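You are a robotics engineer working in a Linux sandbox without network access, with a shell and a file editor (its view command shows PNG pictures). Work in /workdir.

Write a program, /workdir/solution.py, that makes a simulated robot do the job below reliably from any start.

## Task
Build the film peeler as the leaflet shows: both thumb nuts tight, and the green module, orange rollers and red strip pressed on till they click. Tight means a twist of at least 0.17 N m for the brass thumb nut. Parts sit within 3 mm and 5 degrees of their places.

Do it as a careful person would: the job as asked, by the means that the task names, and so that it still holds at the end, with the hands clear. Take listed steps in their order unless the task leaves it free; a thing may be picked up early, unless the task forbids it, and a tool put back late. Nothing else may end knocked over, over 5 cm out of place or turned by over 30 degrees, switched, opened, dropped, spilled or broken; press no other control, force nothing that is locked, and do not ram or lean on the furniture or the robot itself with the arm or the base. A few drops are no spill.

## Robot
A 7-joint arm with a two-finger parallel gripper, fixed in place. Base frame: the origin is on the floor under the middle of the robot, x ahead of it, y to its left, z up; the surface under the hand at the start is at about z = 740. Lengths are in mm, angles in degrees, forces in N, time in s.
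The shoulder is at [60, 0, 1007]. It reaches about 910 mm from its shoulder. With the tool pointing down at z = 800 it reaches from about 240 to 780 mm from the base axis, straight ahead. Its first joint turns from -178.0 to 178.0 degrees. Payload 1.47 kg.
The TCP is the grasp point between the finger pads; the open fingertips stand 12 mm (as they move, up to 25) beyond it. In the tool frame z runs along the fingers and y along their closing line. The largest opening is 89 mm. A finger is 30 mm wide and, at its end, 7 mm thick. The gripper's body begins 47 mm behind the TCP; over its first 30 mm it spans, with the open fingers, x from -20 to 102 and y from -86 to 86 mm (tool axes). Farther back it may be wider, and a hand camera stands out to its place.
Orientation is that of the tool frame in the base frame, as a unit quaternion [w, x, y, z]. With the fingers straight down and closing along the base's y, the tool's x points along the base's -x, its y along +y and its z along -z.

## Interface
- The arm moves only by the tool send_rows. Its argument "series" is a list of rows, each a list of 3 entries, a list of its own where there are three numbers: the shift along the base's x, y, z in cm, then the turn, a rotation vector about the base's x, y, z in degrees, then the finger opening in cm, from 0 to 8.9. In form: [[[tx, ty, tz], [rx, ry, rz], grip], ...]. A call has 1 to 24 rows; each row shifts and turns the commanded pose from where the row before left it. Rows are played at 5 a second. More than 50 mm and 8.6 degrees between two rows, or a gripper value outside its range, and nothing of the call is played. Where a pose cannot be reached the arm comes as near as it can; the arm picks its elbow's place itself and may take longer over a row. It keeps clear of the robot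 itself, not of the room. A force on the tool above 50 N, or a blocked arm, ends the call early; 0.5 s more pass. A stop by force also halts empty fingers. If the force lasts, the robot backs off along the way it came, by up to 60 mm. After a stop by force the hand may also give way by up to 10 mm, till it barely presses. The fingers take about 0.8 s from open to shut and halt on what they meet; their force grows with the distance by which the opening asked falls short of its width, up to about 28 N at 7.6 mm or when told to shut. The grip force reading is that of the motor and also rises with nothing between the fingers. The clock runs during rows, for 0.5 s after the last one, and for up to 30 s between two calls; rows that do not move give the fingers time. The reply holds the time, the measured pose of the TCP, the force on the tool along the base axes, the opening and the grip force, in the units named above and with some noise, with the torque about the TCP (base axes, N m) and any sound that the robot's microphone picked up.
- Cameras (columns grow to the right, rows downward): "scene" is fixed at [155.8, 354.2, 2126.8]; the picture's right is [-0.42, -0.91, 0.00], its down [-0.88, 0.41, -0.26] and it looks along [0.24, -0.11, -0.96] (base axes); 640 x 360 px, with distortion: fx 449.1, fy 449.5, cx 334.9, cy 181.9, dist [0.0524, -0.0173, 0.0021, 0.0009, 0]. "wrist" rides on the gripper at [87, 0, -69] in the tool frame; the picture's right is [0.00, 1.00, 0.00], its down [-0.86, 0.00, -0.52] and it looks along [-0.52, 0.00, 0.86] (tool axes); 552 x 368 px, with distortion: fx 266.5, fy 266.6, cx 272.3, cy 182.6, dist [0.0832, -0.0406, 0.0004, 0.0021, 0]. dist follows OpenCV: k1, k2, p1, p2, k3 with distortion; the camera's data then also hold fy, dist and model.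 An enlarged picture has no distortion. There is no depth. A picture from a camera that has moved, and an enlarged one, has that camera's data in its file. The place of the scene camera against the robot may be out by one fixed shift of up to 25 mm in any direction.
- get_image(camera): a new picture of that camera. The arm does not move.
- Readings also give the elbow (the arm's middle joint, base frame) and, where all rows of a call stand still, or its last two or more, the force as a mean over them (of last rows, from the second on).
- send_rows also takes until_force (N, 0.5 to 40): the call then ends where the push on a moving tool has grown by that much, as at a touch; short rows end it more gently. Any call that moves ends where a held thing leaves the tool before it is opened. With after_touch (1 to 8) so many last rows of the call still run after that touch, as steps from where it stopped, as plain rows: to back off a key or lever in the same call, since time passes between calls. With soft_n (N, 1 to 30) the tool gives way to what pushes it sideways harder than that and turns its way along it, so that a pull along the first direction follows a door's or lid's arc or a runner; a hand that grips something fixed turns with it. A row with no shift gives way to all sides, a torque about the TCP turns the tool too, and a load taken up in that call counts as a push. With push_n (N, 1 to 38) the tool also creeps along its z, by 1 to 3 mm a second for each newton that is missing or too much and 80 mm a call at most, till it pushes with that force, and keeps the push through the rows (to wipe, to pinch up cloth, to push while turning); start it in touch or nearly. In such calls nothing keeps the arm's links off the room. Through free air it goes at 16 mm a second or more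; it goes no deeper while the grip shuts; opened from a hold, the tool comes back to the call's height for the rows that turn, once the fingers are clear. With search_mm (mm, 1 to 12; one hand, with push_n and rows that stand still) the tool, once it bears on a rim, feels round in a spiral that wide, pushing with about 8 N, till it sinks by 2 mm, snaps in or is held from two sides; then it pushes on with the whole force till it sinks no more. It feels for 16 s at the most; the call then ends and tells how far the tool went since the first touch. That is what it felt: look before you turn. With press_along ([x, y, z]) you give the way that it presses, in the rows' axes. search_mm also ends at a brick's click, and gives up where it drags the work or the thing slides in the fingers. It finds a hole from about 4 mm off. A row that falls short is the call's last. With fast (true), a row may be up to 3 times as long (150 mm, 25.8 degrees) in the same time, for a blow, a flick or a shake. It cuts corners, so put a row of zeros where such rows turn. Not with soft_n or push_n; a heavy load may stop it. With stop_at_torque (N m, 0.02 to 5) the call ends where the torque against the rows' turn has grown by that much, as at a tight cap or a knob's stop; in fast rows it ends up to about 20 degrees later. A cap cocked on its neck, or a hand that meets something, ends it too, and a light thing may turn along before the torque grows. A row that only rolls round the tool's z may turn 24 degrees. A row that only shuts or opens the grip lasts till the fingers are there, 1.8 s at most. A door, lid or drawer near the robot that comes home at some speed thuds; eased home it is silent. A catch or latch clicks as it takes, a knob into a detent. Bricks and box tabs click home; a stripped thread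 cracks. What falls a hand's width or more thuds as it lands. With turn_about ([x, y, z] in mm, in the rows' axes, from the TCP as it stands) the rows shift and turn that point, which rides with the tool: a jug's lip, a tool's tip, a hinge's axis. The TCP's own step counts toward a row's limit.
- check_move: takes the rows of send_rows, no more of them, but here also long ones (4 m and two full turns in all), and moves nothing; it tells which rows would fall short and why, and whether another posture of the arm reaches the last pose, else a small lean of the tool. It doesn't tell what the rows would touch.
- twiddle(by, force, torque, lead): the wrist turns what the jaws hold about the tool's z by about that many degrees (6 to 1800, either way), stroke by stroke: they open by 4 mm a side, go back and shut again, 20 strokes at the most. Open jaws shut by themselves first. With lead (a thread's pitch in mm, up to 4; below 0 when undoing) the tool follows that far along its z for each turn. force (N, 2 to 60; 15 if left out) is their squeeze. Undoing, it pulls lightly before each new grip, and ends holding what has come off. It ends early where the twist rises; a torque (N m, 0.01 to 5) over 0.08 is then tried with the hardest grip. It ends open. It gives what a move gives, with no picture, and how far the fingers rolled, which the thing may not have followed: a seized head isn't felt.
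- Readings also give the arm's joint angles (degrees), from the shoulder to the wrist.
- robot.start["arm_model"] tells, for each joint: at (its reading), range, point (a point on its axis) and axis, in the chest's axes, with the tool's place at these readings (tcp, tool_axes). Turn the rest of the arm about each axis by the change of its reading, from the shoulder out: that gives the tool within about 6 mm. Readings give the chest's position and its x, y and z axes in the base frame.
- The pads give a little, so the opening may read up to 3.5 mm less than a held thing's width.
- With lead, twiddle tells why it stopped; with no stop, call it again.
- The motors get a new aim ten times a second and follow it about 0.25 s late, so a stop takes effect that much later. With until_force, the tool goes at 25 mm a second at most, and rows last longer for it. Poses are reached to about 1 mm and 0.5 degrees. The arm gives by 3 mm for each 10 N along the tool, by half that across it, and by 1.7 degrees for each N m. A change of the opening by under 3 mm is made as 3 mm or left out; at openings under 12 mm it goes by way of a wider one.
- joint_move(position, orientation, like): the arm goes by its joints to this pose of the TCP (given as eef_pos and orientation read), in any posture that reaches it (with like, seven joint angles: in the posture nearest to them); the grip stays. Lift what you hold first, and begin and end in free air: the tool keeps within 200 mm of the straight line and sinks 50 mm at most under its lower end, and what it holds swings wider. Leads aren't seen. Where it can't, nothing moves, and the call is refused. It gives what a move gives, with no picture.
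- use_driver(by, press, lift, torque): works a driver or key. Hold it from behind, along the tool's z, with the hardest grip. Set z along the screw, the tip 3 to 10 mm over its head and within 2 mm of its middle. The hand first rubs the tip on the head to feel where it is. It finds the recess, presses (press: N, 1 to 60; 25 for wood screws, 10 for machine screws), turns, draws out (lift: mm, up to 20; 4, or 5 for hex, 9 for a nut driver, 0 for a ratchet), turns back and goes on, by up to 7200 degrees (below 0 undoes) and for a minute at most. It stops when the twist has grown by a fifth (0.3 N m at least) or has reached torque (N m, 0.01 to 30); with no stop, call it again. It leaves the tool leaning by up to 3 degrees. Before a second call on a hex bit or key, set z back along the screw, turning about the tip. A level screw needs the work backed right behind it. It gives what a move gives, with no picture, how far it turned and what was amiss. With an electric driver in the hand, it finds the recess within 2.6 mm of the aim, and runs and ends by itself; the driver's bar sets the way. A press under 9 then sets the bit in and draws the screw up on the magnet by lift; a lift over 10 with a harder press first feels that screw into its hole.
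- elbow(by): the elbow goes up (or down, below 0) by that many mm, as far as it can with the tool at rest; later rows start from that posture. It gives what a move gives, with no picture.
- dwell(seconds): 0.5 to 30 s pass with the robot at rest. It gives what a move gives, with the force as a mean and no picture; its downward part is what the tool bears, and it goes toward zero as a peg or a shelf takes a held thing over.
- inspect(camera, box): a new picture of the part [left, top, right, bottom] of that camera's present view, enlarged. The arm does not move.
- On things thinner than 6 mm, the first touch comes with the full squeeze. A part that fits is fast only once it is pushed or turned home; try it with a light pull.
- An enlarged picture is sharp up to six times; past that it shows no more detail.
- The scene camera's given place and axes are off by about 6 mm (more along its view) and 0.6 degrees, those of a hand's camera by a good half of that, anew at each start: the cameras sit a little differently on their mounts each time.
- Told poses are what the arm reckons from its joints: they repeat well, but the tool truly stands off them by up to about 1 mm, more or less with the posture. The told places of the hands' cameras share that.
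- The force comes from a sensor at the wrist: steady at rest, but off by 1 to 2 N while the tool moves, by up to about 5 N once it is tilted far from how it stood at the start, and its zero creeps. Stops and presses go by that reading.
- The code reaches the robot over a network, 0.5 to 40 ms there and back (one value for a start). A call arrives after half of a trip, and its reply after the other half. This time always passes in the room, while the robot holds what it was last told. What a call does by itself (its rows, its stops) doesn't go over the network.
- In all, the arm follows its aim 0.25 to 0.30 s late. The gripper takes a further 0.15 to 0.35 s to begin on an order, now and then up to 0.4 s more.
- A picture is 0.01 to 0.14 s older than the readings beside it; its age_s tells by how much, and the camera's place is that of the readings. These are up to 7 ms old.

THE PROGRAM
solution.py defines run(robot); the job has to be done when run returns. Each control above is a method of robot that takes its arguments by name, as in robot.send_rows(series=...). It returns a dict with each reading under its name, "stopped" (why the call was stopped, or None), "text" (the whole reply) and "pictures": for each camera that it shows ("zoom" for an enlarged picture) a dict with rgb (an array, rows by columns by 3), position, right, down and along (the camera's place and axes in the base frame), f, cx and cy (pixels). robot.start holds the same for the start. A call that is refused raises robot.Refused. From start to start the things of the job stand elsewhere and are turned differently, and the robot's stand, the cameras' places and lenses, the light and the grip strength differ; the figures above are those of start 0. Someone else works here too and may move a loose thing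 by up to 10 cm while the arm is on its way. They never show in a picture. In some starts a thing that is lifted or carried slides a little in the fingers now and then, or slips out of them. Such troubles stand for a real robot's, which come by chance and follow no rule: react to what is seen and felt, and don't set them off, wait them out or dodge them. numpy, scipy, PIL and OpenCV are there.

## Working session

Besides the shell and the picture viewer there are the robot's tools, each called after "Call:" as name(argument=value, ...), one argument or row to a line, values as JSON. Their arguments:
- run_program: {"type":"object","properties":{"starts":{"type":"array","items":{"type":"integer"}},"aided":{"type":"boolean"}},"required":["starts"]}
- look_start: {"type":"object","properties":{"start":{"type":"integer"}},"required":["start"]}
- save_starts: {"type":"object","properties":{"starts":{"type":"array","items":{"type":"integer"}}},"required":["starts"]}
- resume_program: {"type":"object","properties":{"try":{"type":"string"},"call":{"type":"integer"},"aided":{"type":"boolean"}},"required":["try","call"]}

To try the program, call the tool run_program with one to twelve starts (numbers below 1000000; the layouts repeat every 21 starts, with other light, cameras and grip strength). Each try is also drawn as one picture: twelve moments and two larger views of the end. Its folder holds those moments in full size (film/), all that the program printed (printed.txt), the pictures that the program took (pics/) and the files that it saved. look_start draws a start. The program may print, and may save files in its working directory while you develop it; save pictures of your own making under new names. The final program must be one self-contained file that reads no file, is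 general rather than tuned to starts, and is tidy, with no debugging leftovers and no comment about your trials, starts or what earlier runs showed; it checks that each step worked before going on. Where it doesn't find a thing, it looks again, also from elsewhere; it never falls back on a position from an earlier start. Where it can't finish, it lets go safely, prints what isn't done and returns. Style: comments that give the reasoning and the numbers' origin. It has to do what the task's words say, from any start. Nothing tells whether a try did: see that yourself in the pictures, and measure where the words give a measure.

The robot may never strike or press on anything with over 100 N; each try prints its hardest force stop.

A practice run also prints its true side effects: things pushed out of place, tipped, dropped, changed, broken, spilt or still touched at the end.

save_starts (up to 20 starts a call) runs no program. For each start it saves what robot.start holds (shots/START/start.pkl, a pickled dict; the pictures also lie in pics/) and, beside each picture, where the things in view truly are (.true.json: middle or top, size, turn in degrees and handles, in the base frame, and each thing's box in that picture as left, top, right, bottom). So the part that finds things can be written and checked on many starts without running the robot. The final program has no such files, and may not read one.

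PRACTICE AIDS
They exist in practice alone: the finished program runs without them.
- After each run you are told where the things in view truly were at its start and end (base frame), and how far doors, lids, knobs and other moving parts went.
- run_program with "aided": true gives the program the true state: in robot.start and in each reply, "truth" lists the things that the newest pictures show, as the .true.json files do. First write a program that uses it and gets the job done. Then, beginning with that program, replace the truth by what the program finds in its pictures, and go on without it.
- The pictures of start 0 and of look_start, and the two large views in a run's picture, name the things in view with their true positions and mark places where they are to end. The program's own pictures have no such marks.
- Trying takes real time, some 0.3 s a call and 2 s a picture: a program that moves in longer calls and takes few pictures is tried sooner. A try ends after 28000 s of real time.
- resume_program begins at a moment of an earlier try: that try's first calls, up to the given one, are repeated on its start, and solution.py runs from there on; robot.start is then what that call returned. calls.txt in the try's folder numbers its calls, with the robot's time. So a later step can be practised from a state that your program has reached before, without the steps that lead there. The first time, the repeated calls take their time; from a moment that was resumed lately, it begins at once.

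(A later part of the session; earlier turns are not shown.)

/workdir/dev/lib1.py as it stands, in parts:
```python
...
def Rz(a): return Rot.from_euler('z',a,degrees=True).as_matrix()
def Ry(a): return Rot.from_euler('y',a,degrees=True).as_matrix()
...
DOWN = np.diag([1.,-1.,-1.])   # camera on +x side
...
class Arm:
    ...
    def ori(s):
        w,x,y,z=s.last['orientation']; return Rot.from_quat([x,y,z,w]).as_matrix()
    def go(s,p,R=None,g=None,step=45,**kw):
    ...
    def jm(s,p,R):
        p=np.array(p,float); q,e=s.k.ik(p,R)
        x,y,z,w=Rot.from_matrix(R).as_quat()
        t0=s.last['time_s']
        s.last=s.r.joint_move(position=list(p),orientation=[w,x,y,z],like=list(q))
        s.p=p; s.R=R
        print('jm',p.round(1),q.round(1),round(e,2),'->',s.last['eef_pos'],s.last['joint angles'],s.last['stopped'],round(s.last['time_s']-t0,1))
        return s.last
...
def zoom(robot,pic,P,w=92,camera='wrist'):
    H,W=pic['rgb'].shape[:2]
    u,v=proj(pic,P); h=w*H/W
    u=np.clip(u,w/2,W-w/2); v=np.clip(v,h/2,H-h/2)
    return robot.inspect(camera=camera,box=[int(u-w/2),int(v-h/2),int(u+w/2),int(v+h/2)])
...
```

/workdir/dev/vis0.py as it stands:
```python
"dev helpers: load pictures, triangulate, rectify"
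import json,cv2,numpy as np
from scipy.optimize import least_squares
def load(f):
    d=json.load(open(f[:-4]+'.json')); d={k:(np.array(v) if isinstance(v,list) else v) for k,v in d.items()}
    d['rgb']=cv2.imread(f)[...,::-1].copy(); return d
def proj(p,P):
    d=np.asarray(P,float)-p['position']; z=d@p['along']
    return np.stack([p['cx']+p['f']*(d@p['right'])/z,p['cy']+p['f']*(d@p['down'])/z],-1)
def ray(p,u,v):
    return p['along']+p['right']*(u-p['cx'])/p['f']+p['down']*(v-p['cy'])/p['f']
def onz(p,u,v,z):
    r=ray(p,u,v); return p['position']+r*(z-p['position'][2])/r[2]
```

View /workdir/pics/s.png

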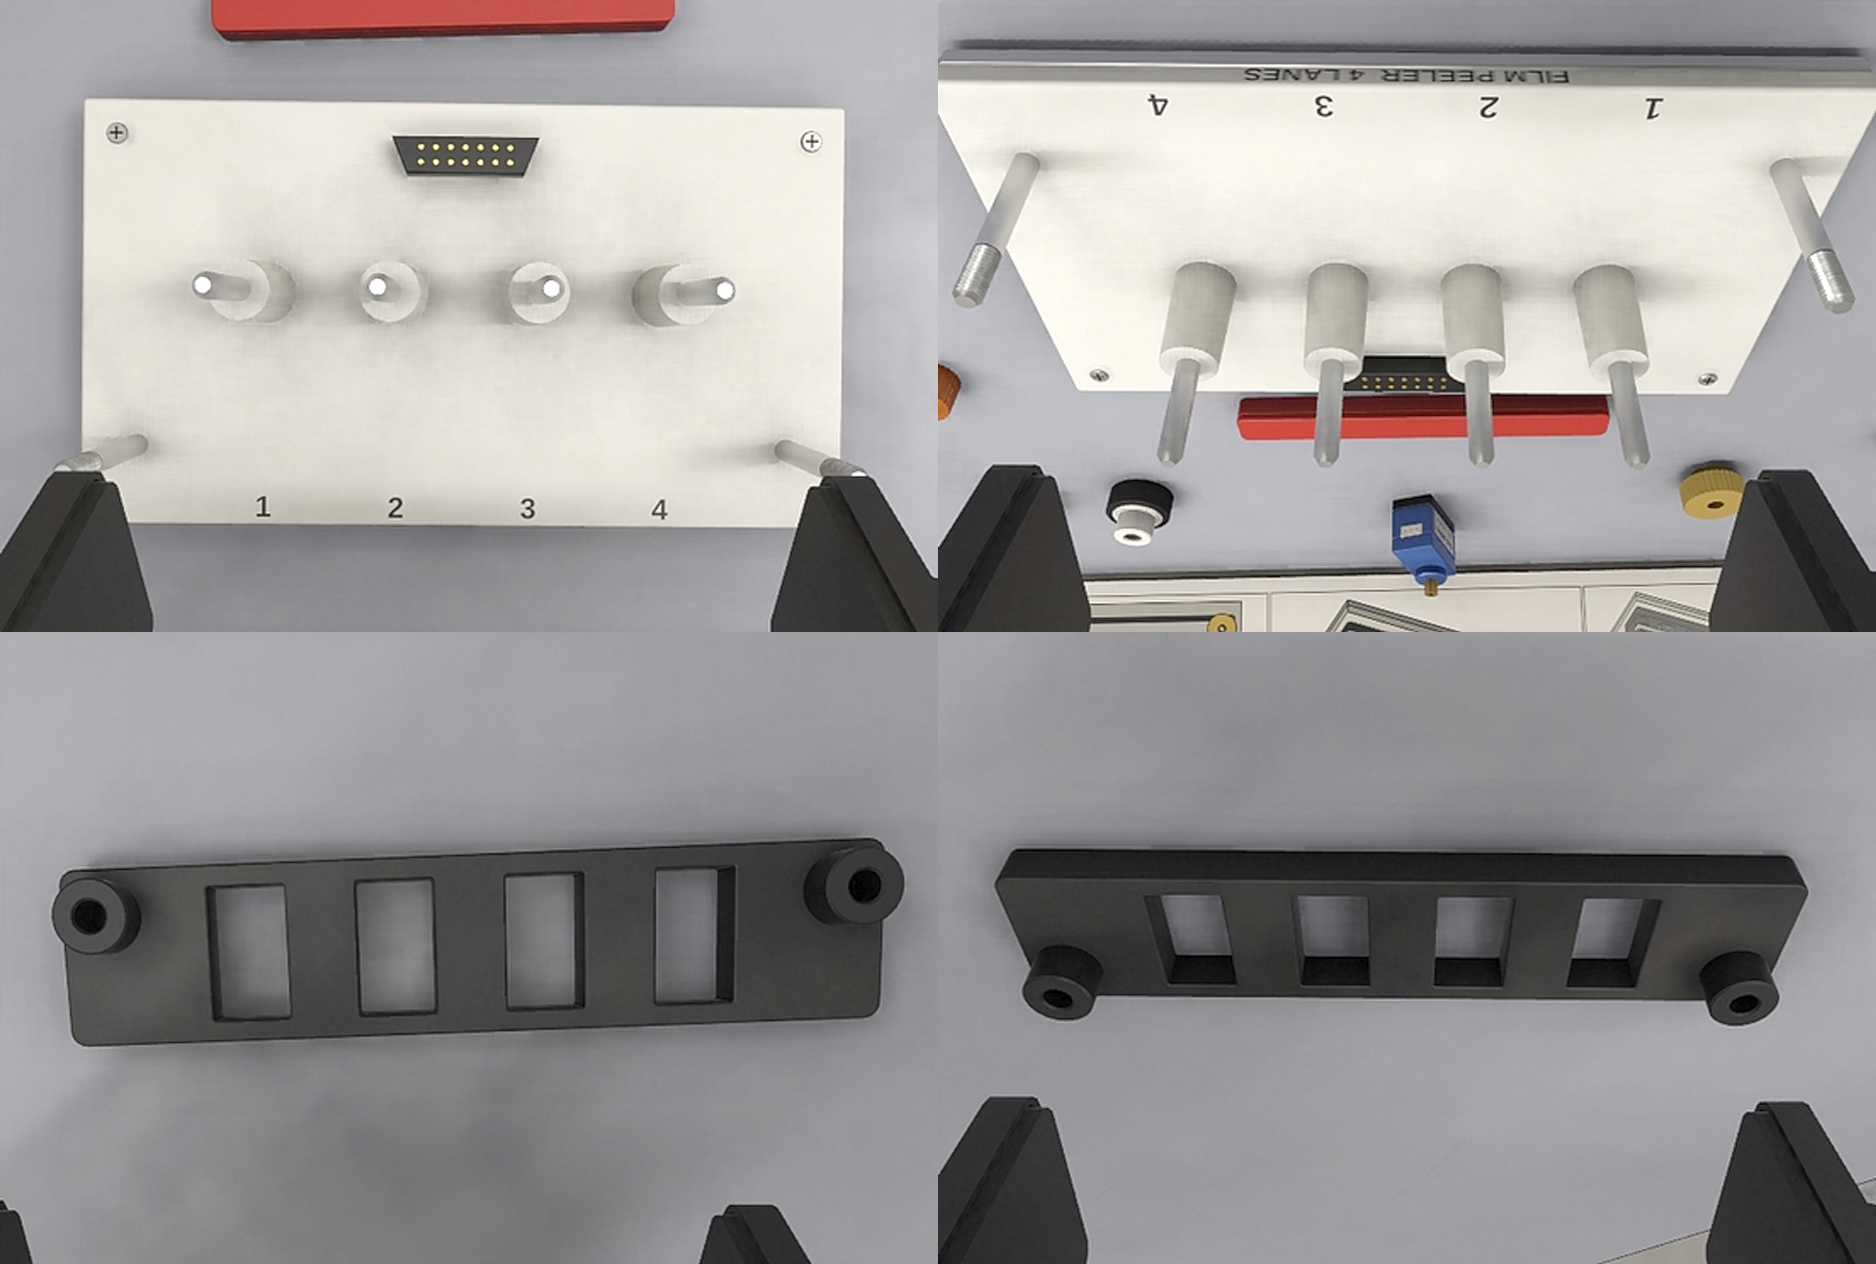

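```bash
cd /workdir && mkdir -p src && cat > src/a_geom.py <<'EOF'
import itertools

import cv2
import numpy as np
from scipy.spatial.transform import Rotation


# ---------------------------------------------------------------------------
# Poses are 4 x 4 matrices; lengths are in mm, angles in degrees.
# ---------------------------------------------------------------------------

def pose(at=(0, 0, 0), rot=None):
    matrix = np.eye(4)
    matrix[:3, 3] = at
    if rot is not None:
        matrix[:3, :3] = rot
    return matrix


def spin(vector):
    """Rotation matrix of a rotation vector in degrees."""
    return cv2.Rodrigues(np.radians(np.asarray(vector, float)))[0]


def turn_of(rot):
    """Rotation vector, in degrees, of a rotation matrix."""
    return Rotation.from_matrix(rot).as_rotvec(degrees=True)


def flat(x, y, z, yaw=0.0):
    return pose((x, y, z), spin((0, 0, yaw)))


def nudge(six):
    """Pose of a shift and a rotation vector."""
    return pose(six[:3], spin(six[3:]))


def inv(matrix):
    rot = matrix[:3, :3].T
    return pose(-rot @ matrix[:3, 3], rot)


def apply(matrix, points):
    return np.asarray(points, float) @ matrix[:3, :3].T + matrix[:3, 3]


def yaw_of(matrix):
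    return np.degrees(np.arctan2(matrix[1, 0], matrix[0, 0]))


def lean_of(matrix):
    """Angle between a pose's z and the z of the frame that it is given in."""
    return np.degrees(np.arccos(np.clip(matrix[2, 2], -1, 1)))


def wrap(angle, period=360.0):
    return (angle + period / 2) % period - period / 2


def norm(vector):
    return float(np.linalg.norm(vector))


# ---------------------------------------------------------------------------
# Shapes: convex solids (what hides and what collides) and edges (what is seen).
# ---------------------------------------------------------------------------

def rectangle(x, y, width, depth):
    return np.array([[-1, -1], [1, -1], [1, 1], [-1, 1]]) * [width / 2, depth / 2] + [x, y]


def polygon(x, y, radius, sides):
    angles = (np.arange(sides) + 0.5) * 2 * np.pi / sides
    return np.c_[np.cos(angles), np.sin(angles)] * radius + [x, y]


class Solid:
    """A convex outline (counter-clockwise) drawn up from z0 to z1."""

    def __init__(self, outline, z0, z1, colour):
        outline = np.asarray(outline, float)
        self.colour = colour
        self.corners = np.vstack([np.c_[outline, np.full(len(outline), z)] for z in (z0, z1)])
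        sides = np.roll(outline, -1, 0) - outline
        outward = np.c_[sides[:, 1], -sides[:, 0]] / np.linalg.norm(sides, axis=1)[:, None]
        self.normals = np.vstack([np.c_[outward, np.zeros(len(outline))], [0, 0, -1], [0, 0, 1]])
        self.offsets = np.r_[(outward * outline).sum(1), -z0, z1]

    def gap(self, points):
        """Roughly the points' distances from the solid; below 0 inside."""
        return (points @ self.normals.T - self.offsets).max(1)

    def hides(self, points, eye, margin):
        """Which sight lines from the points to the eye cross the solid, grown by margin."""
        start = points @ self.normals.T - (self.offsets + margin)
        rate = (eye - points) @ self.normals.T
        cut = -start / np.where(np.abs(rate) < 1e-9, 1e-9, rate)
        enter = np.where(rate <= -1e-9, cut, 0).max(1)
        leave = np.where(rate > -1e-9, cut, 1).min(1)
        return enter < leave


class Shape:
    """Solids and edges of one thing; z = 0 is the face that it stands on."""

    def __init__(self, step=2.0):
        self.step = step
        self.solids, self.shafts = [], []
        self.points, self.tangents = np.zeros((0, 3)), np.zeros((0, 3))

    def _add(self, points, tangents):
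        self.points = np.vstack([self.points, points])
        self.tangents = np.vstack([self.tangents, np.broadcast_to(tangents, points.shape)])

    def line(self, a, b, trim=1.0):
        """A straight edge, less trim at both ends, where corners are rounded or blurred."""
        a, b = np.asarray(a, float), np.asarray(b, float)
        length = norm(b - a)
        count = max(1, int((length - 2 * trim) / self.step + 0.63))
        along = trim + (np.arange(count) + 0.5) / count * (length - 2 * trim)
        self._add(a + along[:, None] * (b - a) / length, (b - a) / length)

    def rim(self, outline, z, trim=1.0):
        for a, b in zip(outline, np.roll(outline, -1, 0)):
            self.line([*a, z], [*b, z], trim)

    def circle(self, x, y, radius, z):
        count = 12 if radius < 3.7 else 24
        spokes = polygon(0, 0, 1, count)
        self._add(np.c_[spokes * radius + [x, y], np.full(count, z)],
                  np.c_[-spokes[:, 1], spokes[:, 0], np.zeros(count)])

    def block(self, outline, z0, z1, colour, rims=(), uprights=False, trim=1.0):
        self.solids.append(Solid(outline, z0, z1, colour))
        for z in rims:
            self.rim(outline, z, trim)
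        if uprights:
            for corner in outline:
                self.line([*corner, z0], [*corner, z1])

    def drum(self, x, y, radius, z0, z1, colour, rims=(), flanks=True):
        self.solids.append(Solid(polygon(x, y, radius, 12), z0, z1, colour))
        for z in rims:
            self.circle(x, y, radius, z)
        if flanks:
            self.shafts.append((x, y, radius, z0, z1))

    def edges(self, eye):
        """Points and tangents of all edges, with the drums' flanks as seen from eye."""
        points, tangents = [self.points], [self.tangents]
        for x, y, radius, z0, z1 in self.shafts:
            distance = norm(eye[:2] - [x, y])
            if distance < 3 * radius:
                continue
            count = max(1, int((z1 - z0) / self.step - 0.37))
            heights = z0 + 1 + (np.arange(count) + 0.5) / count * (z1 - z0 - 2)
            for side in (-1, 1):
                angle = np.arctan2(eye[1] - y, eye[0] - x) + side * np.arccos(radius / distance)
                foot = [x + radius * np.cos(angle), y + radius * np.sin(angle)]
                points.append(np.c_[np.tile(foot, (count, 1)), heights])
                tangents.append(np.tile([0.0, 0.0, 1.0], (count, 1)))
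        return np.vstack(points), np.vstack(tangents)

    def hides(self, points, eye, margin):
        hidden = np.zeros(len(points), bool)
        for solid in self.solids:
            hidden |= solid.hides(points, eye, margin)
        return hidden

    @property
    def corners(self):
        return np.vstack([solid.corners for solid in self.solids])
EOF
cat > dev/dims.py <<'EOF'
import sys; sys.path.insert(0,'/workdir/dev')
exec(open('/workdir/src/a_geom.py').read())
from vis0 import load
from scipy.optimize import least_squares
class Pic:
    def __init__(s,f):
        d=load(f); s.name=f; s.rgb=d['rgb']; s.told=pose(d['position'],np.c_[d['right'],d['down'],d['along']])
        u,_,vt=np.linalg.svd(s.told[:3,:3]); s.told[:3,:3]=u@vt
        s.f=np.array([d['f'],d.get('fy',d['f'])]); s.c=np.array([d['cx'],d['cy']]); s.dist=d.get('dist',np.zeros(5))
        s.img=cv2.GaussianBlur(np.sqrt(s.rgb.astype(np.float32)+4)*16,(0,0),0.7)
    def pix(s,Pc):
        x=Pc[:,0]/Pc[:,2]; y=Pc[:,1]/Pc[:,2]; k1,k2,p1,p2,_=s.dist; r2=x*x+y*y; g=1+k1*r2+k2*r2*r2
        return np.c_[x*g+2*p1*x*y+p2*(r2+2*x*x),y*g+p1*(r2+2*y*y)+2*p2*x*y]*s.f+s.c
al=np.array([-0.5168,0,0.8561]); MOUNT=pose([86.5,0,-68.1],np.array([[0,1,0],[-0.8561,0,-0.5168],al]).T)
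FING=Shape()
for sg in(-1,1): FING.block(rectangle(0,sg*56,36,28),-50,15,'k')
def search(pic,uv,n,rng):
    t=np.arange(-rng-1.5,rng+1.51,0.5); tg=np.c_[-n[:,1],n[:,0]]
    prof=0
    for o in(-1.2,0,1.2):
        q=(uv[:,None]+n[:,None]*t[None,:,None]+o*tg[:,None]).astype(np.float32)
        prof=prof+cv2.remap(pic.img,q[...,0],q[...,1],cv2.INTER_CUBIC,borderMode=cv2.BORDER_REPLICATE)/3
    g=np.linalg.norm(prof[:,2:]-prof[:,:-2],axis=2); t=t[1:-1]
    pk=np.zeros_like(g); pk[:,1:-1]=(g[:,1:-1]>=g[:,2:])&(g[:,1:-1]>g[:,:-2])
    k=np.clip((g*pk*np.exp(-0.5*(t/rng)**2*2)).argmax(1),1,len(t)-2); i=np.arange(len(k))
    a,b,c=g[i,k-1],g[i,k],g[i,k+1]
    return t[k]+0.25*(a-c)/np.minimum(a-2*b+c,-1e-6).clip(None,-1e-3),b*pk[i,k]
def fit(make,dims,free,pics,P0,E,freeE=False,freeP=(0,1,5),rngs=(4,3,2,1.2,.8,.6,.6),perpic=0,out='/workdir/pics/s.png',sc=1.6,cols=2,fing=True):
    dims=dict(dims); P=P0.copy(); off=[np.eye(4) for p in pics]
    for rng in rngs:
        sh=make(**dims); obs=[]
        for pic,o in zip(pics,off):
            cam=o@pic.told@E; T=inv(cam)@P; eye=inv(T)[:3,3]; pts,tg=sh.edges(eye)
            ok=~sh.hides(pts,eye,-0.3)
            TT=MOUNT@T
            if fing: ok&=~FING.hides(apply(TT,pts),MOUNT[:3,3],0)
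            Pc=apply(T,pts); uv=pic.pix(Pc); d=pic.pix(apply(T,pts+tg*.1))-uv; L=np.linalg.norm(d,axis=1); scale=pic.f[0]/Pc[:,2]
            n=np.c_[d[:,1],-d[:,0]]/L[:,None]; H,W=pic.rgb.shape[:2]
            ok&=(uv>4).all(1)&(uv<[W-5,H-5]).all(1)&(L>.02*scale)
            idx=np.where(ok)[0]
            s,g=search(pic,uv[idx],n[idx],max(1.5,rng*np.median(scale)))
            good=(g>4)&(np.abs(s)<max(1.5,rng*np.median(scale))+1); idx=idx[good]
            obs.append((eye,idx,uv[idx]+n[idx]*s[good,None],n[idx],np.minimum(1,g[good]/20)/scale[idx],len(pts)))
        fr=free if rng<3.5 else []
        def unpack(x):
            x=list(x); six=np.zeros(6); six[list(freeP)]=x[:len(freeP)]; x=x[len(freeP):]
            dd=dict(dims)
            for k in fr: dd[k]+=x.pop(0)
            EE=E
            if freeE: EE=E@nudge(np.array(x[:6])); x=x[6:]
            oo=[pose(x[3*i:3*i+3])@o for i,o in enumerate(off)] if perpic else off
            return P@nudge(six),dd,EE,oo
        def res(x):
            PP,dd,EE,oo=unpack(x); s2=make(**dd); r=[]
            for pic,o,(eye,idx,uv,n,w,N) in zip(pics,oo,obs):
                pts=s2.edges(eye)[0]
                if len(pts)!=N: pts=sh.edges(eye)[0]
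                r.append(((pic.pix(apply(inv(o@pic.told@EE)@PP,pts[idx]))-uv)*n).sum(1)*w)
            r.append(0.02*np.array(x))
            if perpic: r.append(np.concatenate([o[:3,3] for o in oo])*perpic)
            return np.concatenate(r)
        x0=np.zeros(len(freeP)+len(fr)+6*freeE+3*len(pics)*bool(perpic)); x=x0
        for it in range(3):
            r=res(x); J=np.array([(res(x+1e-3*e)-r)/1e-3 for e in np.eye(len(x))]).T
            w=1/(1+(r/(rng*.25))**2); w[sum(len(o[1]) for o in obs):]=1
            x=x-np.linalg.solve(J.T@(J*w[:,None]),J.T@(w*r))
        P,dims,E,off=unpack(x)
    print('rms',np.median(np.abs(r)).round(3),'P',P[:3,3].round(2),round(yaw_of(P),2),'lean',round(lean_of(P),2),{k:round(float(dims[k]),2) for k in free})
    if freeE: print('E',E[:3,3].round(2),turn_of(E[:3,:3]).round(3))
    if perpic: print([o[:3,3].round(2).tolist() for o in off])
    ims=[]; sh=make(**dims)
    for pic,o in zip(pics,off):
        T=inv(o@pic.told@E)@P; eye=inv(T)[:3,3]; pts,_=sh.edges(eye); pts=pts[~sh.hides(pts,eye,-.3)]
        im=cv2.resize((255*(pic.rgb/255.)**.7).astype(np.uint8)[...,::-1],None,fx=sc,fy=sc,interpolation=cv2.INTER_CUBIC)
        for u in (pic.pix(apply(T,pts))+.5)*sc-.5:
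            if np.abs(u).max()<5000: cv2.circle(im,tuple((u*16).astype(int)),20,(255,0,255),-1,cv2.LINE_AA,4)
        ims.append(cv2.resize(im,(int(552*sc),int(372*sc))) if im.shape[0]<int(370*sc) else im)
    return P,dims,E,ims
def save(ims,cols=2,out='/workdir/pics/s.png'):
    ims=[cv2.resize(i,ims[0].shape[1::-1]) for i in ims]
    ims=ims+[np.zeros_like(ims[0])]*(-len(ims)%cols)
    cv2.imwrite(out,np.vstack([np.hstack(ims[i:i+cols]) for i in range(0,len(ims),cols)]))
EOF
cat > dev/fit_base.py <<'EOF'
exec(open('/workdir/dev/dims.py').read())
def base(L,W,T,pv,pr,ph,pp,nr,nh,su,sv,sr,shh,cv,cb,cf,cd,ch,ru,rv,rr,gv,gp,gq):
    s=Shape(3.0)
    s.block(rectangle(0,0,L,W),0,T,'w',rims=[T],trim=3)
    for k in(-1.5,-.5,.5,1.5):
        s.drum(k*pp,pv,pr,T,ph,'w',rims=[ph]); s.drum(k*pp,pv,nr,ph,nh-1.5,'s'); s.circle(k*pp,pv,nr-1.1,nh)
    for k in(-1,1):
        s.drum(k*su,sv,sr,T,shh-1.5,'s'); s.circle(k*su,sv,sr-1,shh); s.circle(k*ru,rv,rr,T+.5)
    s.block(np.array([[-cf/2,cv-cd/2],[cf/2,cv-cd/2],[cb/2,cv+cd/2],[-cb/2,cv+cd/2]]),T,ch,'k',rims=[T,ch])
    return s
d=dict(L=210,W=116,T=12,pv=6,pr=8,ph=42,pp=36,nr=3,nh=72,su=90,sv=-36,sr=3,shh=56,cv=42,cb=39,cf=31,cd=10,ch=18,ru=96,rv=48,rr=3,gv=0,gp=0,gq=0)
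a='/workdir/runs/006_start0/pics/'; b='/workdir/runs/005_start0/pics/'
pics=[Pic(a+'%03d_zoom.png'%i) for i in(3,7,10,14)]+[Pic(b+'%03d_zoom.png'%i) for i in(3,6,9,13,16)]
P,d,E,ims=fit(base,d,[k for k in d if k[0]!='g'],pics,flat(547,220,740,-90),np.eye(4),True,rngs=(6,6,5,4,4,3,3,2,2,1.2,1.2,.8,.8,.6),sc=1.15)
P,d,E,ims=fit(base,d,[k for k in d if k[0]!='g'],pics,P,E,True,rngs=(.8,.8,.6),sc=1.15,perpic=.3)
np.save('/workdir/dev/E0.npy',E)
save(ims,3)
EOF
time python3 dev/fit_base.py
```

```text
rms 0.114 P [546.84 220.5  740.  ] -90.07 lean 0.0 {'L': 201.91, 'W': 112.14, 'T': 14.24, 'pv': 5.29, 'pr': 7.22, 'ph': 42.07, 'pp': 35.0, 'nr': 2.76, 'nh': 69.44, 'su': 85.87, 'sv': -35.19, 'sr': 2.85, 'shh': 57.06, 'cv': 41.39, 'cb': 38.36, 'cf': 30.92, 'cd': 9.27, 'ch': 20.45, 'ru': 91.85, 'rv': 47.0, 'rr': 2.73}
E [0.37 0.4  7.87] [-0.164  0.39  -0.404]
rms 0.096 P [546.82 220.54 740.  ] -90.03 lean 0.0 {'L': 175.52, 'W': 97.54, 'T': 15.95, 'pv': 4.66, 'pr': 6.29, 'ph': 40.02, 'pp': 30.47, 'nr': 2.46, 'nh': 63.83, 'su': 74.67, 'sv': -30.64, 'sr': 2.48, 'shh': 53.18, 'cv': 36.0, 'cb': 33.19, 'cf': 26.98, 'cd': 7.84, 'ch': 21.81, 'ru': 79.9, 'rv': 40.94, 'rr': 2.44}
E [ 2.800e-01 -2.000e-02  3.569e+01] [-0.219  0.416 -0.453]
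[[-0.09, 0.13, 0.07], [-0.21, 0.18, 0.03], [0.0, 0.11, -0.02], [-0.06, -0.14, -0.2], [0.01, -0.06, 0.39], [-0.0, -0.04, 0.27], [0.06, -0.11, -0.23], [-0.14, 0.0, -0.01], [0.42, -0.08, -0.29]]
real	0m12.170s
user	0m15.620s
sys	0m0.220s
```

View /workdir/pics/s.png

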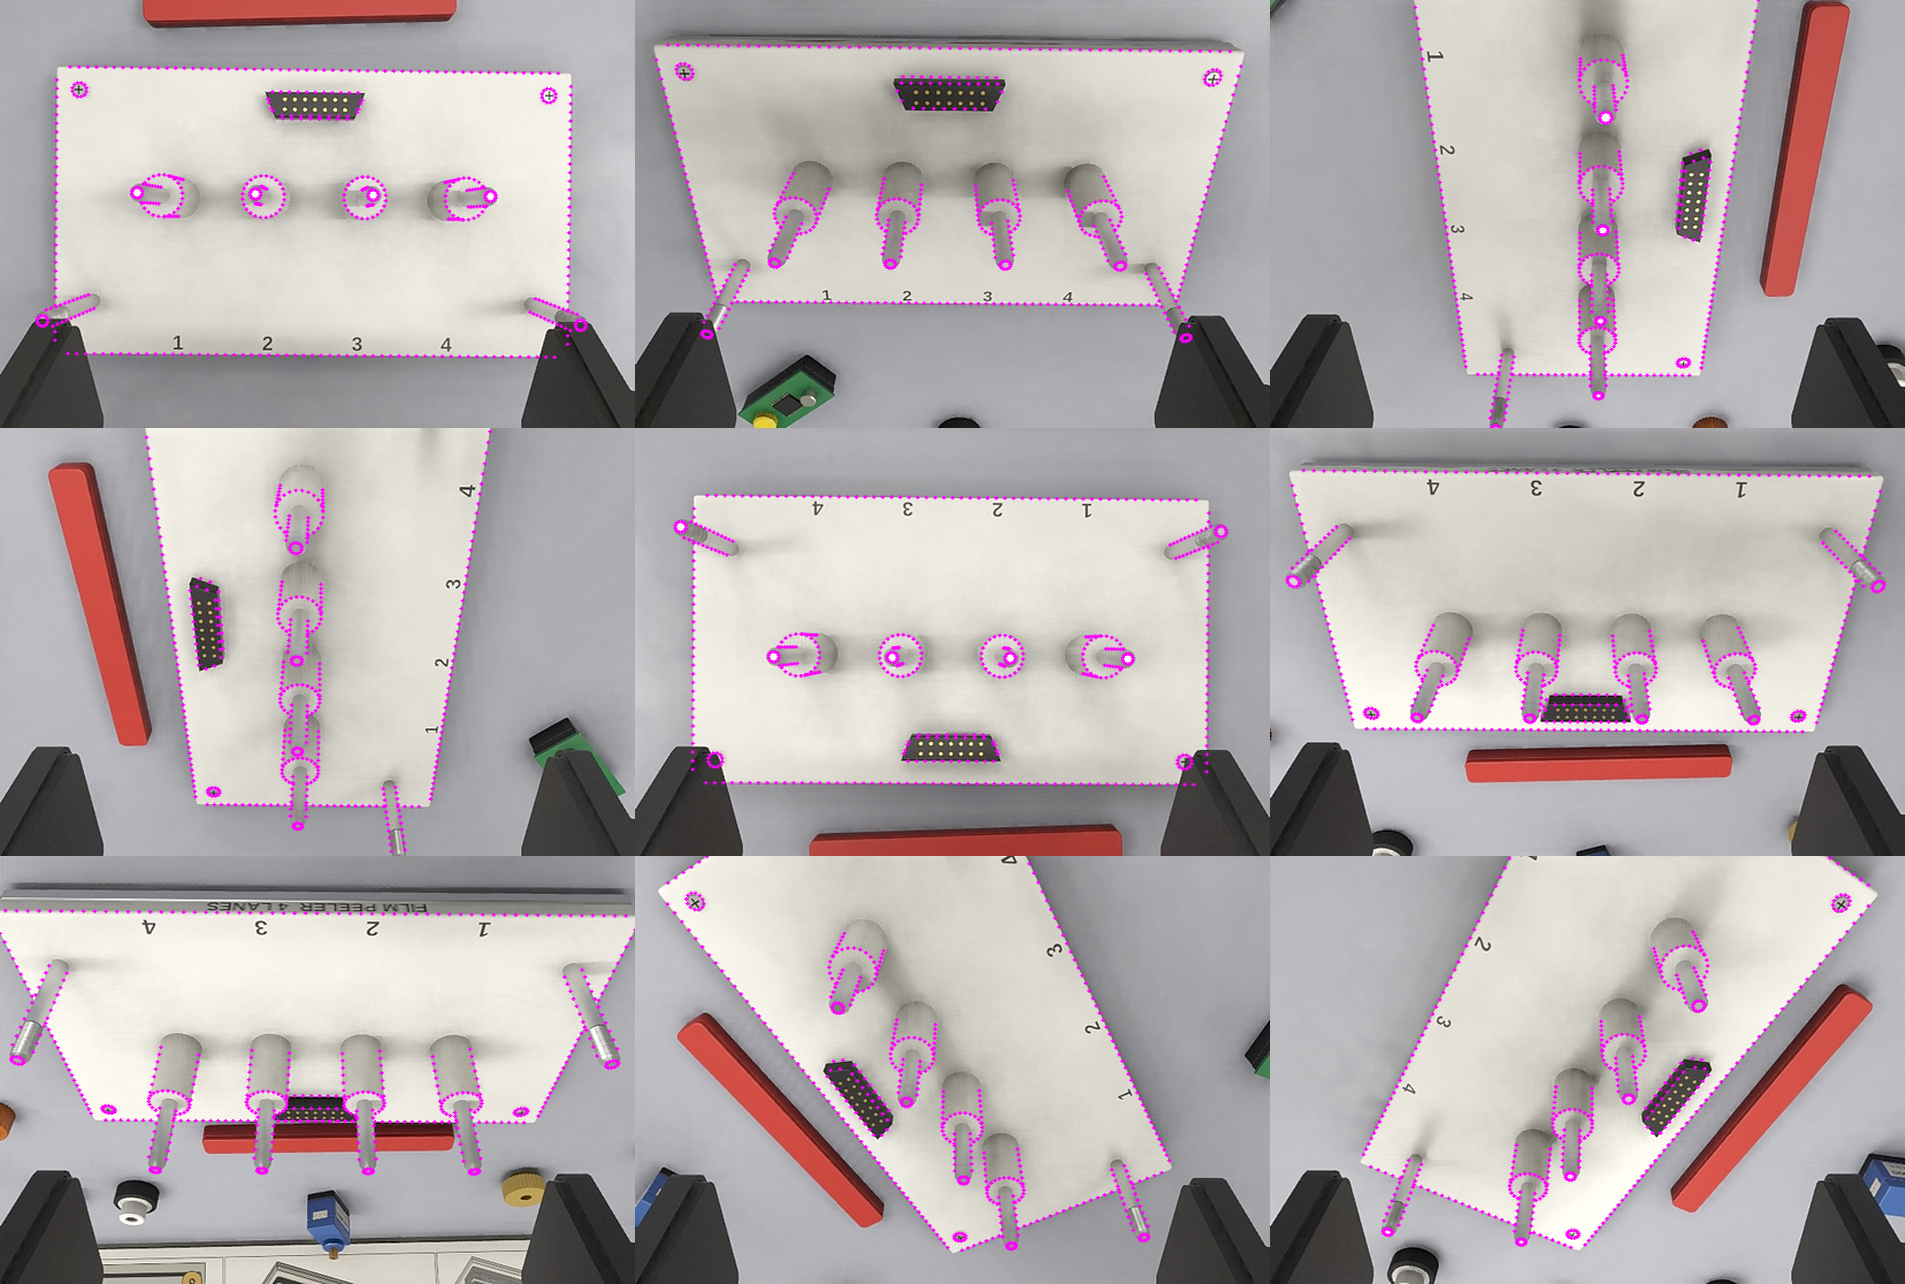

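```bash
cd /workdir && cat dev/lib1.py > solution.py; cat >> solution.py <<'EOF'
def run(robot):
    a=Arm(robot); seen={}
    def settle():
        a.last=robot.dwell(seconds=0.5)
    def shot(w=None,P=None):
        settle()
        r=robot.get_image(camera='wrist'); pic=r['pictures']['wrist']
        C=np.array([pic['right'],pic['down'],pic['along']]).T; M=np.array([[0,1,0],[-0.8561,0,-0.5168],AL]).T; R=C@M.T
        print('mount',(R.T@(pic['position']-a.last['eef_pos'])).round(2),Rot.from_matrix(a.ori().T@R).as_rotvec(degrees=True).round(2),(np.array(a.last['eef_pos'])-a.p).round(1),Rot.from_matrix(R@a.R.T).as_rotvec(degrees=True).round(2),list(r.keys()) if not seen else '')
        if w:
            r=zoom(robot,pic,P,w)
            for t in r['truth']:
                if t['name'] in('peeler base','green driver module','leaflet'): seen[t['name']]=t
    B=[547,220,765]
    a.jm([560,220,1000],DOWN); shot(250,B)
    a.jm([660,120,980],Rz(-30)@DOWN); shot(250,B)
    a.jm([620,340,980],Rz(40)@DOWN); shot(250,B)
    a.jm([547,220,900],Rz(0)@DOWN); shot(300,B)
    a.go([547,220,860]); shot(400,B)
    a.go([547,220,860],Rz(90)@DOWN); shot(400,B)
    a.go([547,220,860],Rz(-90)@DOWN); shot(400,B)
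    a.go([547,220,860],Rz(0)@DOWN); shot(92,[590,220,760])
    a.go([520,300,860]); shot(92,[512,308,790])
    shot(92,[552,274,800])
    a.jm([560,220,1000],Ry(-70)@DOWN); shot(200,[872,212,873])
    print(seen)
    a.jm([400,330,1100],Rz(0)@DOWN)
    for g in (89,30,0):
      a.go(a.p,g=g); settle(); a.go(a.p); print(a.last['finger_gap'],a.last['grip_force'])
      r=robot.get_image(camera='wrist'); zoom(robot,r['pictures']['wrist'],a.p,200)
EOF
```

```text
(no output)
```

Call:
run_program(
  starts=[0],
  aided=true,
)

```text
start 0: the program ran to its end; ended at 48 s after 59 calls; force stops 0; side effects: none; picture: runs/007_start0/film.png
truly, at the start (base frame, mm): servo frame middle [422.0, 535.0, 752.0], turned -129.0 degrees; clamp bar middle [629.0, 497.0, 744.0], turned -74.0 degrees; blue servo middle [720.0, 229.0, 757.0], turned -69.0 degrees; black pinch roller middle [707.0, 61.0, 750.0], turned 150.0 degrees; blue servo middle [712.0, -44.0, 757.0], turned 73.0 degrees; black pinch roller middle [539.0, 45.0, 750.0], turned -130.0 degrees; blue servo middle [346.0, 89.0, 757.0], turned 51.0 degrees; black pinch roller middle [380.0, 213.0, 750.0], turned 133.0 degrees; blue servo middle [668.0, -2.0, 757.0], turned -103.0 degrees; black pinch roller middle [703.0, 110.0, 750.0], turned -103.0 degrees; brass thumb nut middle [685.0, 345.0, 747.0], turned 33.0 degrees; brass thumb nut middle [726.0, 461.0, 747.0], turned 7.0 degrees; orange drive roller middle [697.0, -146.0, 750.0], turned -162.0 degrees; orange drive roller middle [620.0, 55.0, 750.0], turned -133.0 degrees; orange drive roller middle [495.0, -87.0, 750.0], turned 37.0 degrees; orange drive roller middle [307.0, -81.0, 750.0], turned -50.0 degrees
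truly, at the end (base frame, mm): servo frame middle [422.0, 535.0, 752.0], turned -129.0 degrees; clamp bar middle [629.0, 497.0, 744.0], turned -74.0 degrees; blue servo middle [720.0, 229.0, 757.0], turned -69.0 degrees; black pinch roller middle [707.0, 61.0, 750.0], turned 150.0 degrees; blue servo middle [712.0, -44.0, 757.0], turned 73.0 degrees; black pinch roller middle [539.0, 45.0, 750.0], turned -130.0 degrees; blue servo middle [346.0, 89.0, 757.0], turned 51.0 degrees; black pinch roller middle [380.0, 213.0, 750.0], turned 133.0 degrees; blue servo middle [668.0, -2.0, 757.0], turned -103.0 degrees; black pinch roller middle [703.0, 110.0, 750.0], turned -103.0 degrees; brass thumb nut middle [685.0, 345.0, 747.0], turned 33.0 degrees; brass thumb nut middle [726.0, 461.0, 747.0], turned 7.0 degrees; orange drive roller middle [697.0, -146.0, 750.0], turned -162.0 degrees; orange drive roller middle [620.0, 55.0, 750.0], turned -133.0 degrees; orange drive roller middle [495.0, -87.0, 750.0], turned 37.0 degrees; orange drive roller middle [307.0, -81.0, 750.0], turned -50.0 degrees
jm [ 560.  220. 1000.] [23.7 13.7  0.  94.2  0.  72.  23.7] 0.0 -> [560.1, 219.9, 1000.8] [24.7, 13.7, -1.2, 94.2, 0.5, 72.0, 23.4] None 4.0
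mount [ 86.69  -0.53 -68.05] [-0.01 -0.1   0.04] [ 0.5 -0.3  0.1] [ 0.22  0.1  -0.04] ['stopped', 'text', 'taken', 'truth', 'pictures']
jm [660. 120. 980.] [11.3 28.3  0.  76.6 -0.  75.1 41.3] 0.01 -> [660.4, 119.9, 979.7] [11.8, 28.5, -0.6, 76.3, 0.3, 75.3, 41.1] None 1.1
mount [ 86.16  -0.33 -67.84] [-0.01 -0.05  0.06] [ 0.1 -0.2 -0.3] [0.04 0.16 0.03] ['stopped', 'text', 'taken', 'truth', 'pictures']
jm [620. 340. 980.] [31.2 40.2  0.  57.6 -0.  82.2 -8.8] 0.0 -> [620.2, 340.2, 979.5] [31.5, 40.4, -0.3, 57.4, 0.0, 82.3, -8.8] None 1.7
mount [ 86.58  -0.33 -67.74] [ 0.09 -0.08  0.02] [0.1 0.3 0. ] [-0.2   0.04 -0.04] ['stopped', 'text', 'taken', 'truth', 'pictures']
jm [547. 220. 900.] [ 24.3  16.    0.  108.    0.   56.   24.3] 0.0 -> [547.2, 219.6, 900.0] [25.0, 15.8, -0.8, 108.3, 0.3, 55.6, 24.1] None 1.8
mount [ 86.69  -0.94 -67.89] [-0.04 -0.15  0.08] [-0.2 -0.1  0.4] [ 0.07 -0.07  0.03] ['stopped', 'text', 'taken', 'truth', 'pictures']
mount [ 86.92  -0.54 -68.04] [-0.04 -0.12  0.08] [0.2 0.1 0.3] [ 0.08 -0.11  0.04] ['stopped', 'text', 'taken', 'truth', 'pictures']
mount [ 87.22   0.29 -67.85] [ 0.13  0.02 -0.01] [ 0.3  0.1 -0.1] [ 0.1  -0.11 -0.16] ['stopped', 'text', 'taken', 'truth', 'pictures']
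mount [ 8.614e+01  4.000e-02 -6.790e+01] [-0.11  0.03 -0.03] [0.  0.1 0.2] [ 0.13 -0.22 -0.13] ['stopped', 'text', 'taken', 'truth', 'pictures']
mount [ 86.62  -0.47 -67.96] [-0.08 -0.02 -0.02] [-0.2  0.2  0.4] [ 0.15 -0.1  -0.33] ['stopped', 'text', 'taken', 'truth', 'pictures']
mount [ 86.62  -0.57 -67.88] [-0.02 -0.1   0.01] [ 0.4 -0.3  0. ] [ 0.1  -0.02 -0.24] ['stopped', 'text', 'taken', 'truth', 'pictures']
mount [ 86.61  -0.47 -67.88] [-0.02 -0.1   0.01] [ 0.4 -0.3  0. ] [ 0.1  -0.01 -0.24] ['stopped', 'text', 'taken', 'truth', 'pictures']
jm [ 560.  220. 1000.] [  30.2   -5.6    0.   136.8 -120.4   33.3  136.4] 0.0 -> [559.7, 220.9, 1000.2] [32.1, -5.6, -1.8, 136.9, -120.7, 33.3, 136.6] None 3.1
mount [ 85.29  -0.29 -68.94] [ 0.01 -0.17 -0.03] [0.1 0.5 0. ] [0.17 0.12 0.15] ['stopped', 'text', 'taken', 'truth', 'pictures']
{}
jm [ 400.  330. 1100.] [44.1 -0.5  0.  95.7  0.  84.9 44.1] 0.0 -> [399.4, 330.2, 1100.2] [38.5, -0.4, 5.6, 95.5, 0.0, 85.2, 44.1] None 3.1
88.8 0.1
29.5 0.0
0.0 22.5
```

```bash
cd /workdir && ls runs/007_start0/pics/*zoom.png | xargs -n1 basename | tr '\n' ' '; cat > dev/fit_base2.py <<'EOF'
exec(open('/workdir/dev/fit_base.py').read().split("pics=")[0])
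import glob
d.update({'L': 207.7, 'W': 115.3, 'T': 14, 'pv': 5.4, 'pr': 7.5, 'ph': 42.5, 'pp': 36.0, 'nr': 2.9, 'nh': 71, 'su': 88.3, 'sv': -36.2, 'sr': 2.9, 'shh': 58, 'cv': 42.5, 'cb': 39.4, 'cf': 31.8, 'cd': 9.5, 'ch': 20.45, 'ru': 94.4, 'rv': 48.3, 'rr': 2.8})
pics=[Pic(a+'%03d_zoom.png'%i) for i in(3,7,10,14)]+[Pic(b+'%03d_zoom.png'%i) for i in(3,6,9,13,16)]+[Pic(f) for f in sorted(glob.glob('/workdir/runs/007_start0/pics/*zoom.png'))[:10]]
P,_,E,ims=fit(base,d,[],pics,flat(547,220,740,-90),np.eye(4),True,freeP=(0,1,2,5),rngs=(5,4,3,2,1.2,1.2),sc=1.15)
P,d,E,ims=fit(base,d,[k for k in d if k[0]!='g'],pics,P,E,True,rngs=(1.2,1.2,.8,.8,.6),sc=1.15)
P,d,E,ims=fit(base,d,[k for k in d if k[0]!='g'],pics,P,E,True,rngs=(.8,.6,.6),sc=1.15,perpic=.5)
np.save('/workdir/dev/E0.npy',E)
ex=[cv2.imread(f) for f in sorted(glob.glob('/workdir/runs/007_start0/pics/*zoom.png'))[10:]]
save(ims[-5:]+ex,3)
EOF
time python3 dev/fit_base2.py
```

```text
004_zoom.png 009_zoom.png 013_zoom.png 018_zoom.png 022_zoom.png 027_zoom.png 032_zoom.png 036_zoom.png 041_zoom.png 044_zoom.png 049_zoom.png 056_zoom.png 061_zoom.png 067_zoom.png rms 0.165 P [546.79 220.52 740.01] -89.94 lean 0.0 {}
E [0.07 0.41 1.36] [-0.172  0.464 -0.518]
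rms 0.119 P [546.81 220.5  740.01] -89.98 lean 0.0 {'L': 211.33, 'W': 117.37, 'T': 13.69, 'pv': 5.52, 'pr': 7.57, 'ph': 42.74, 'pp': 36.65, 'nr': 2.88, 'nh': 71.46, 'su': 89.92, 'sv': -36.84, 'sr': 2.95, 'shh': 58.45, 'cv': 42.9, 'cb': 39.32, 'cf': 31.84, 'cd': 9.41, 'ch': 21.42, 'ru': 96.02, 'rv': 49.06, 'rr': 2.84}
E [ 0.2   0.55 -2.23] [-0.143  0.425 -0.48 ]
rms 0.063 P [546.76 220.51 740.01] -90.05 lean 0.0 {'L': 210.94, 'W': 117.2, 'T': 13.71, 'pv': 5.57, 'pr': 7.53, 'ph': 42.64, 'pp': 36.59, 'nr': 2.91, 'nh': 71.32, 'su': 89.74, 'sv': -36.8, 'sr': 2.95, 'shh': 58.37, 'cv': 42.96, 'cb': 39.28, 'cf': 32.02, 'cd': 9.19, 'ch': 21.63, 'ru': 95.93, 'rv': 48.99, 'rr': 2.87}
E [ 0.36  0.11 -1.74] [-0.235  0.392 -0.423]
[[-0.17, 0.02, 0.14], [-0.03, 0.15, 0.15], [-0.02, 0.04, 0.02], [-0.17, -0.0, -0.14], [-0.05, 0.15, 0.37], [0.01, -0.12, 0.33], [-0.03, -0.14, 0.01], [-0.06, 0.13, 0.07], [0.52, -0.14, -0.24], [0.05, 0.07, -0.26], [-0.14, 0.17, -0.33], [0.19, -0.04, -0.18], [0.1, -0.14, -0.03], [-0.23, 0.01, 0.04], [-0.34, -0.04, 0.32], [0.08, -0.19, 0.18], [-0.02, 0.24, -0.14], [0.09, -0.06, -0.2], [0.23, -0.12, -0.11]]
real	0m18.611s
user	0m21.012s
sys	0m0.218s
```

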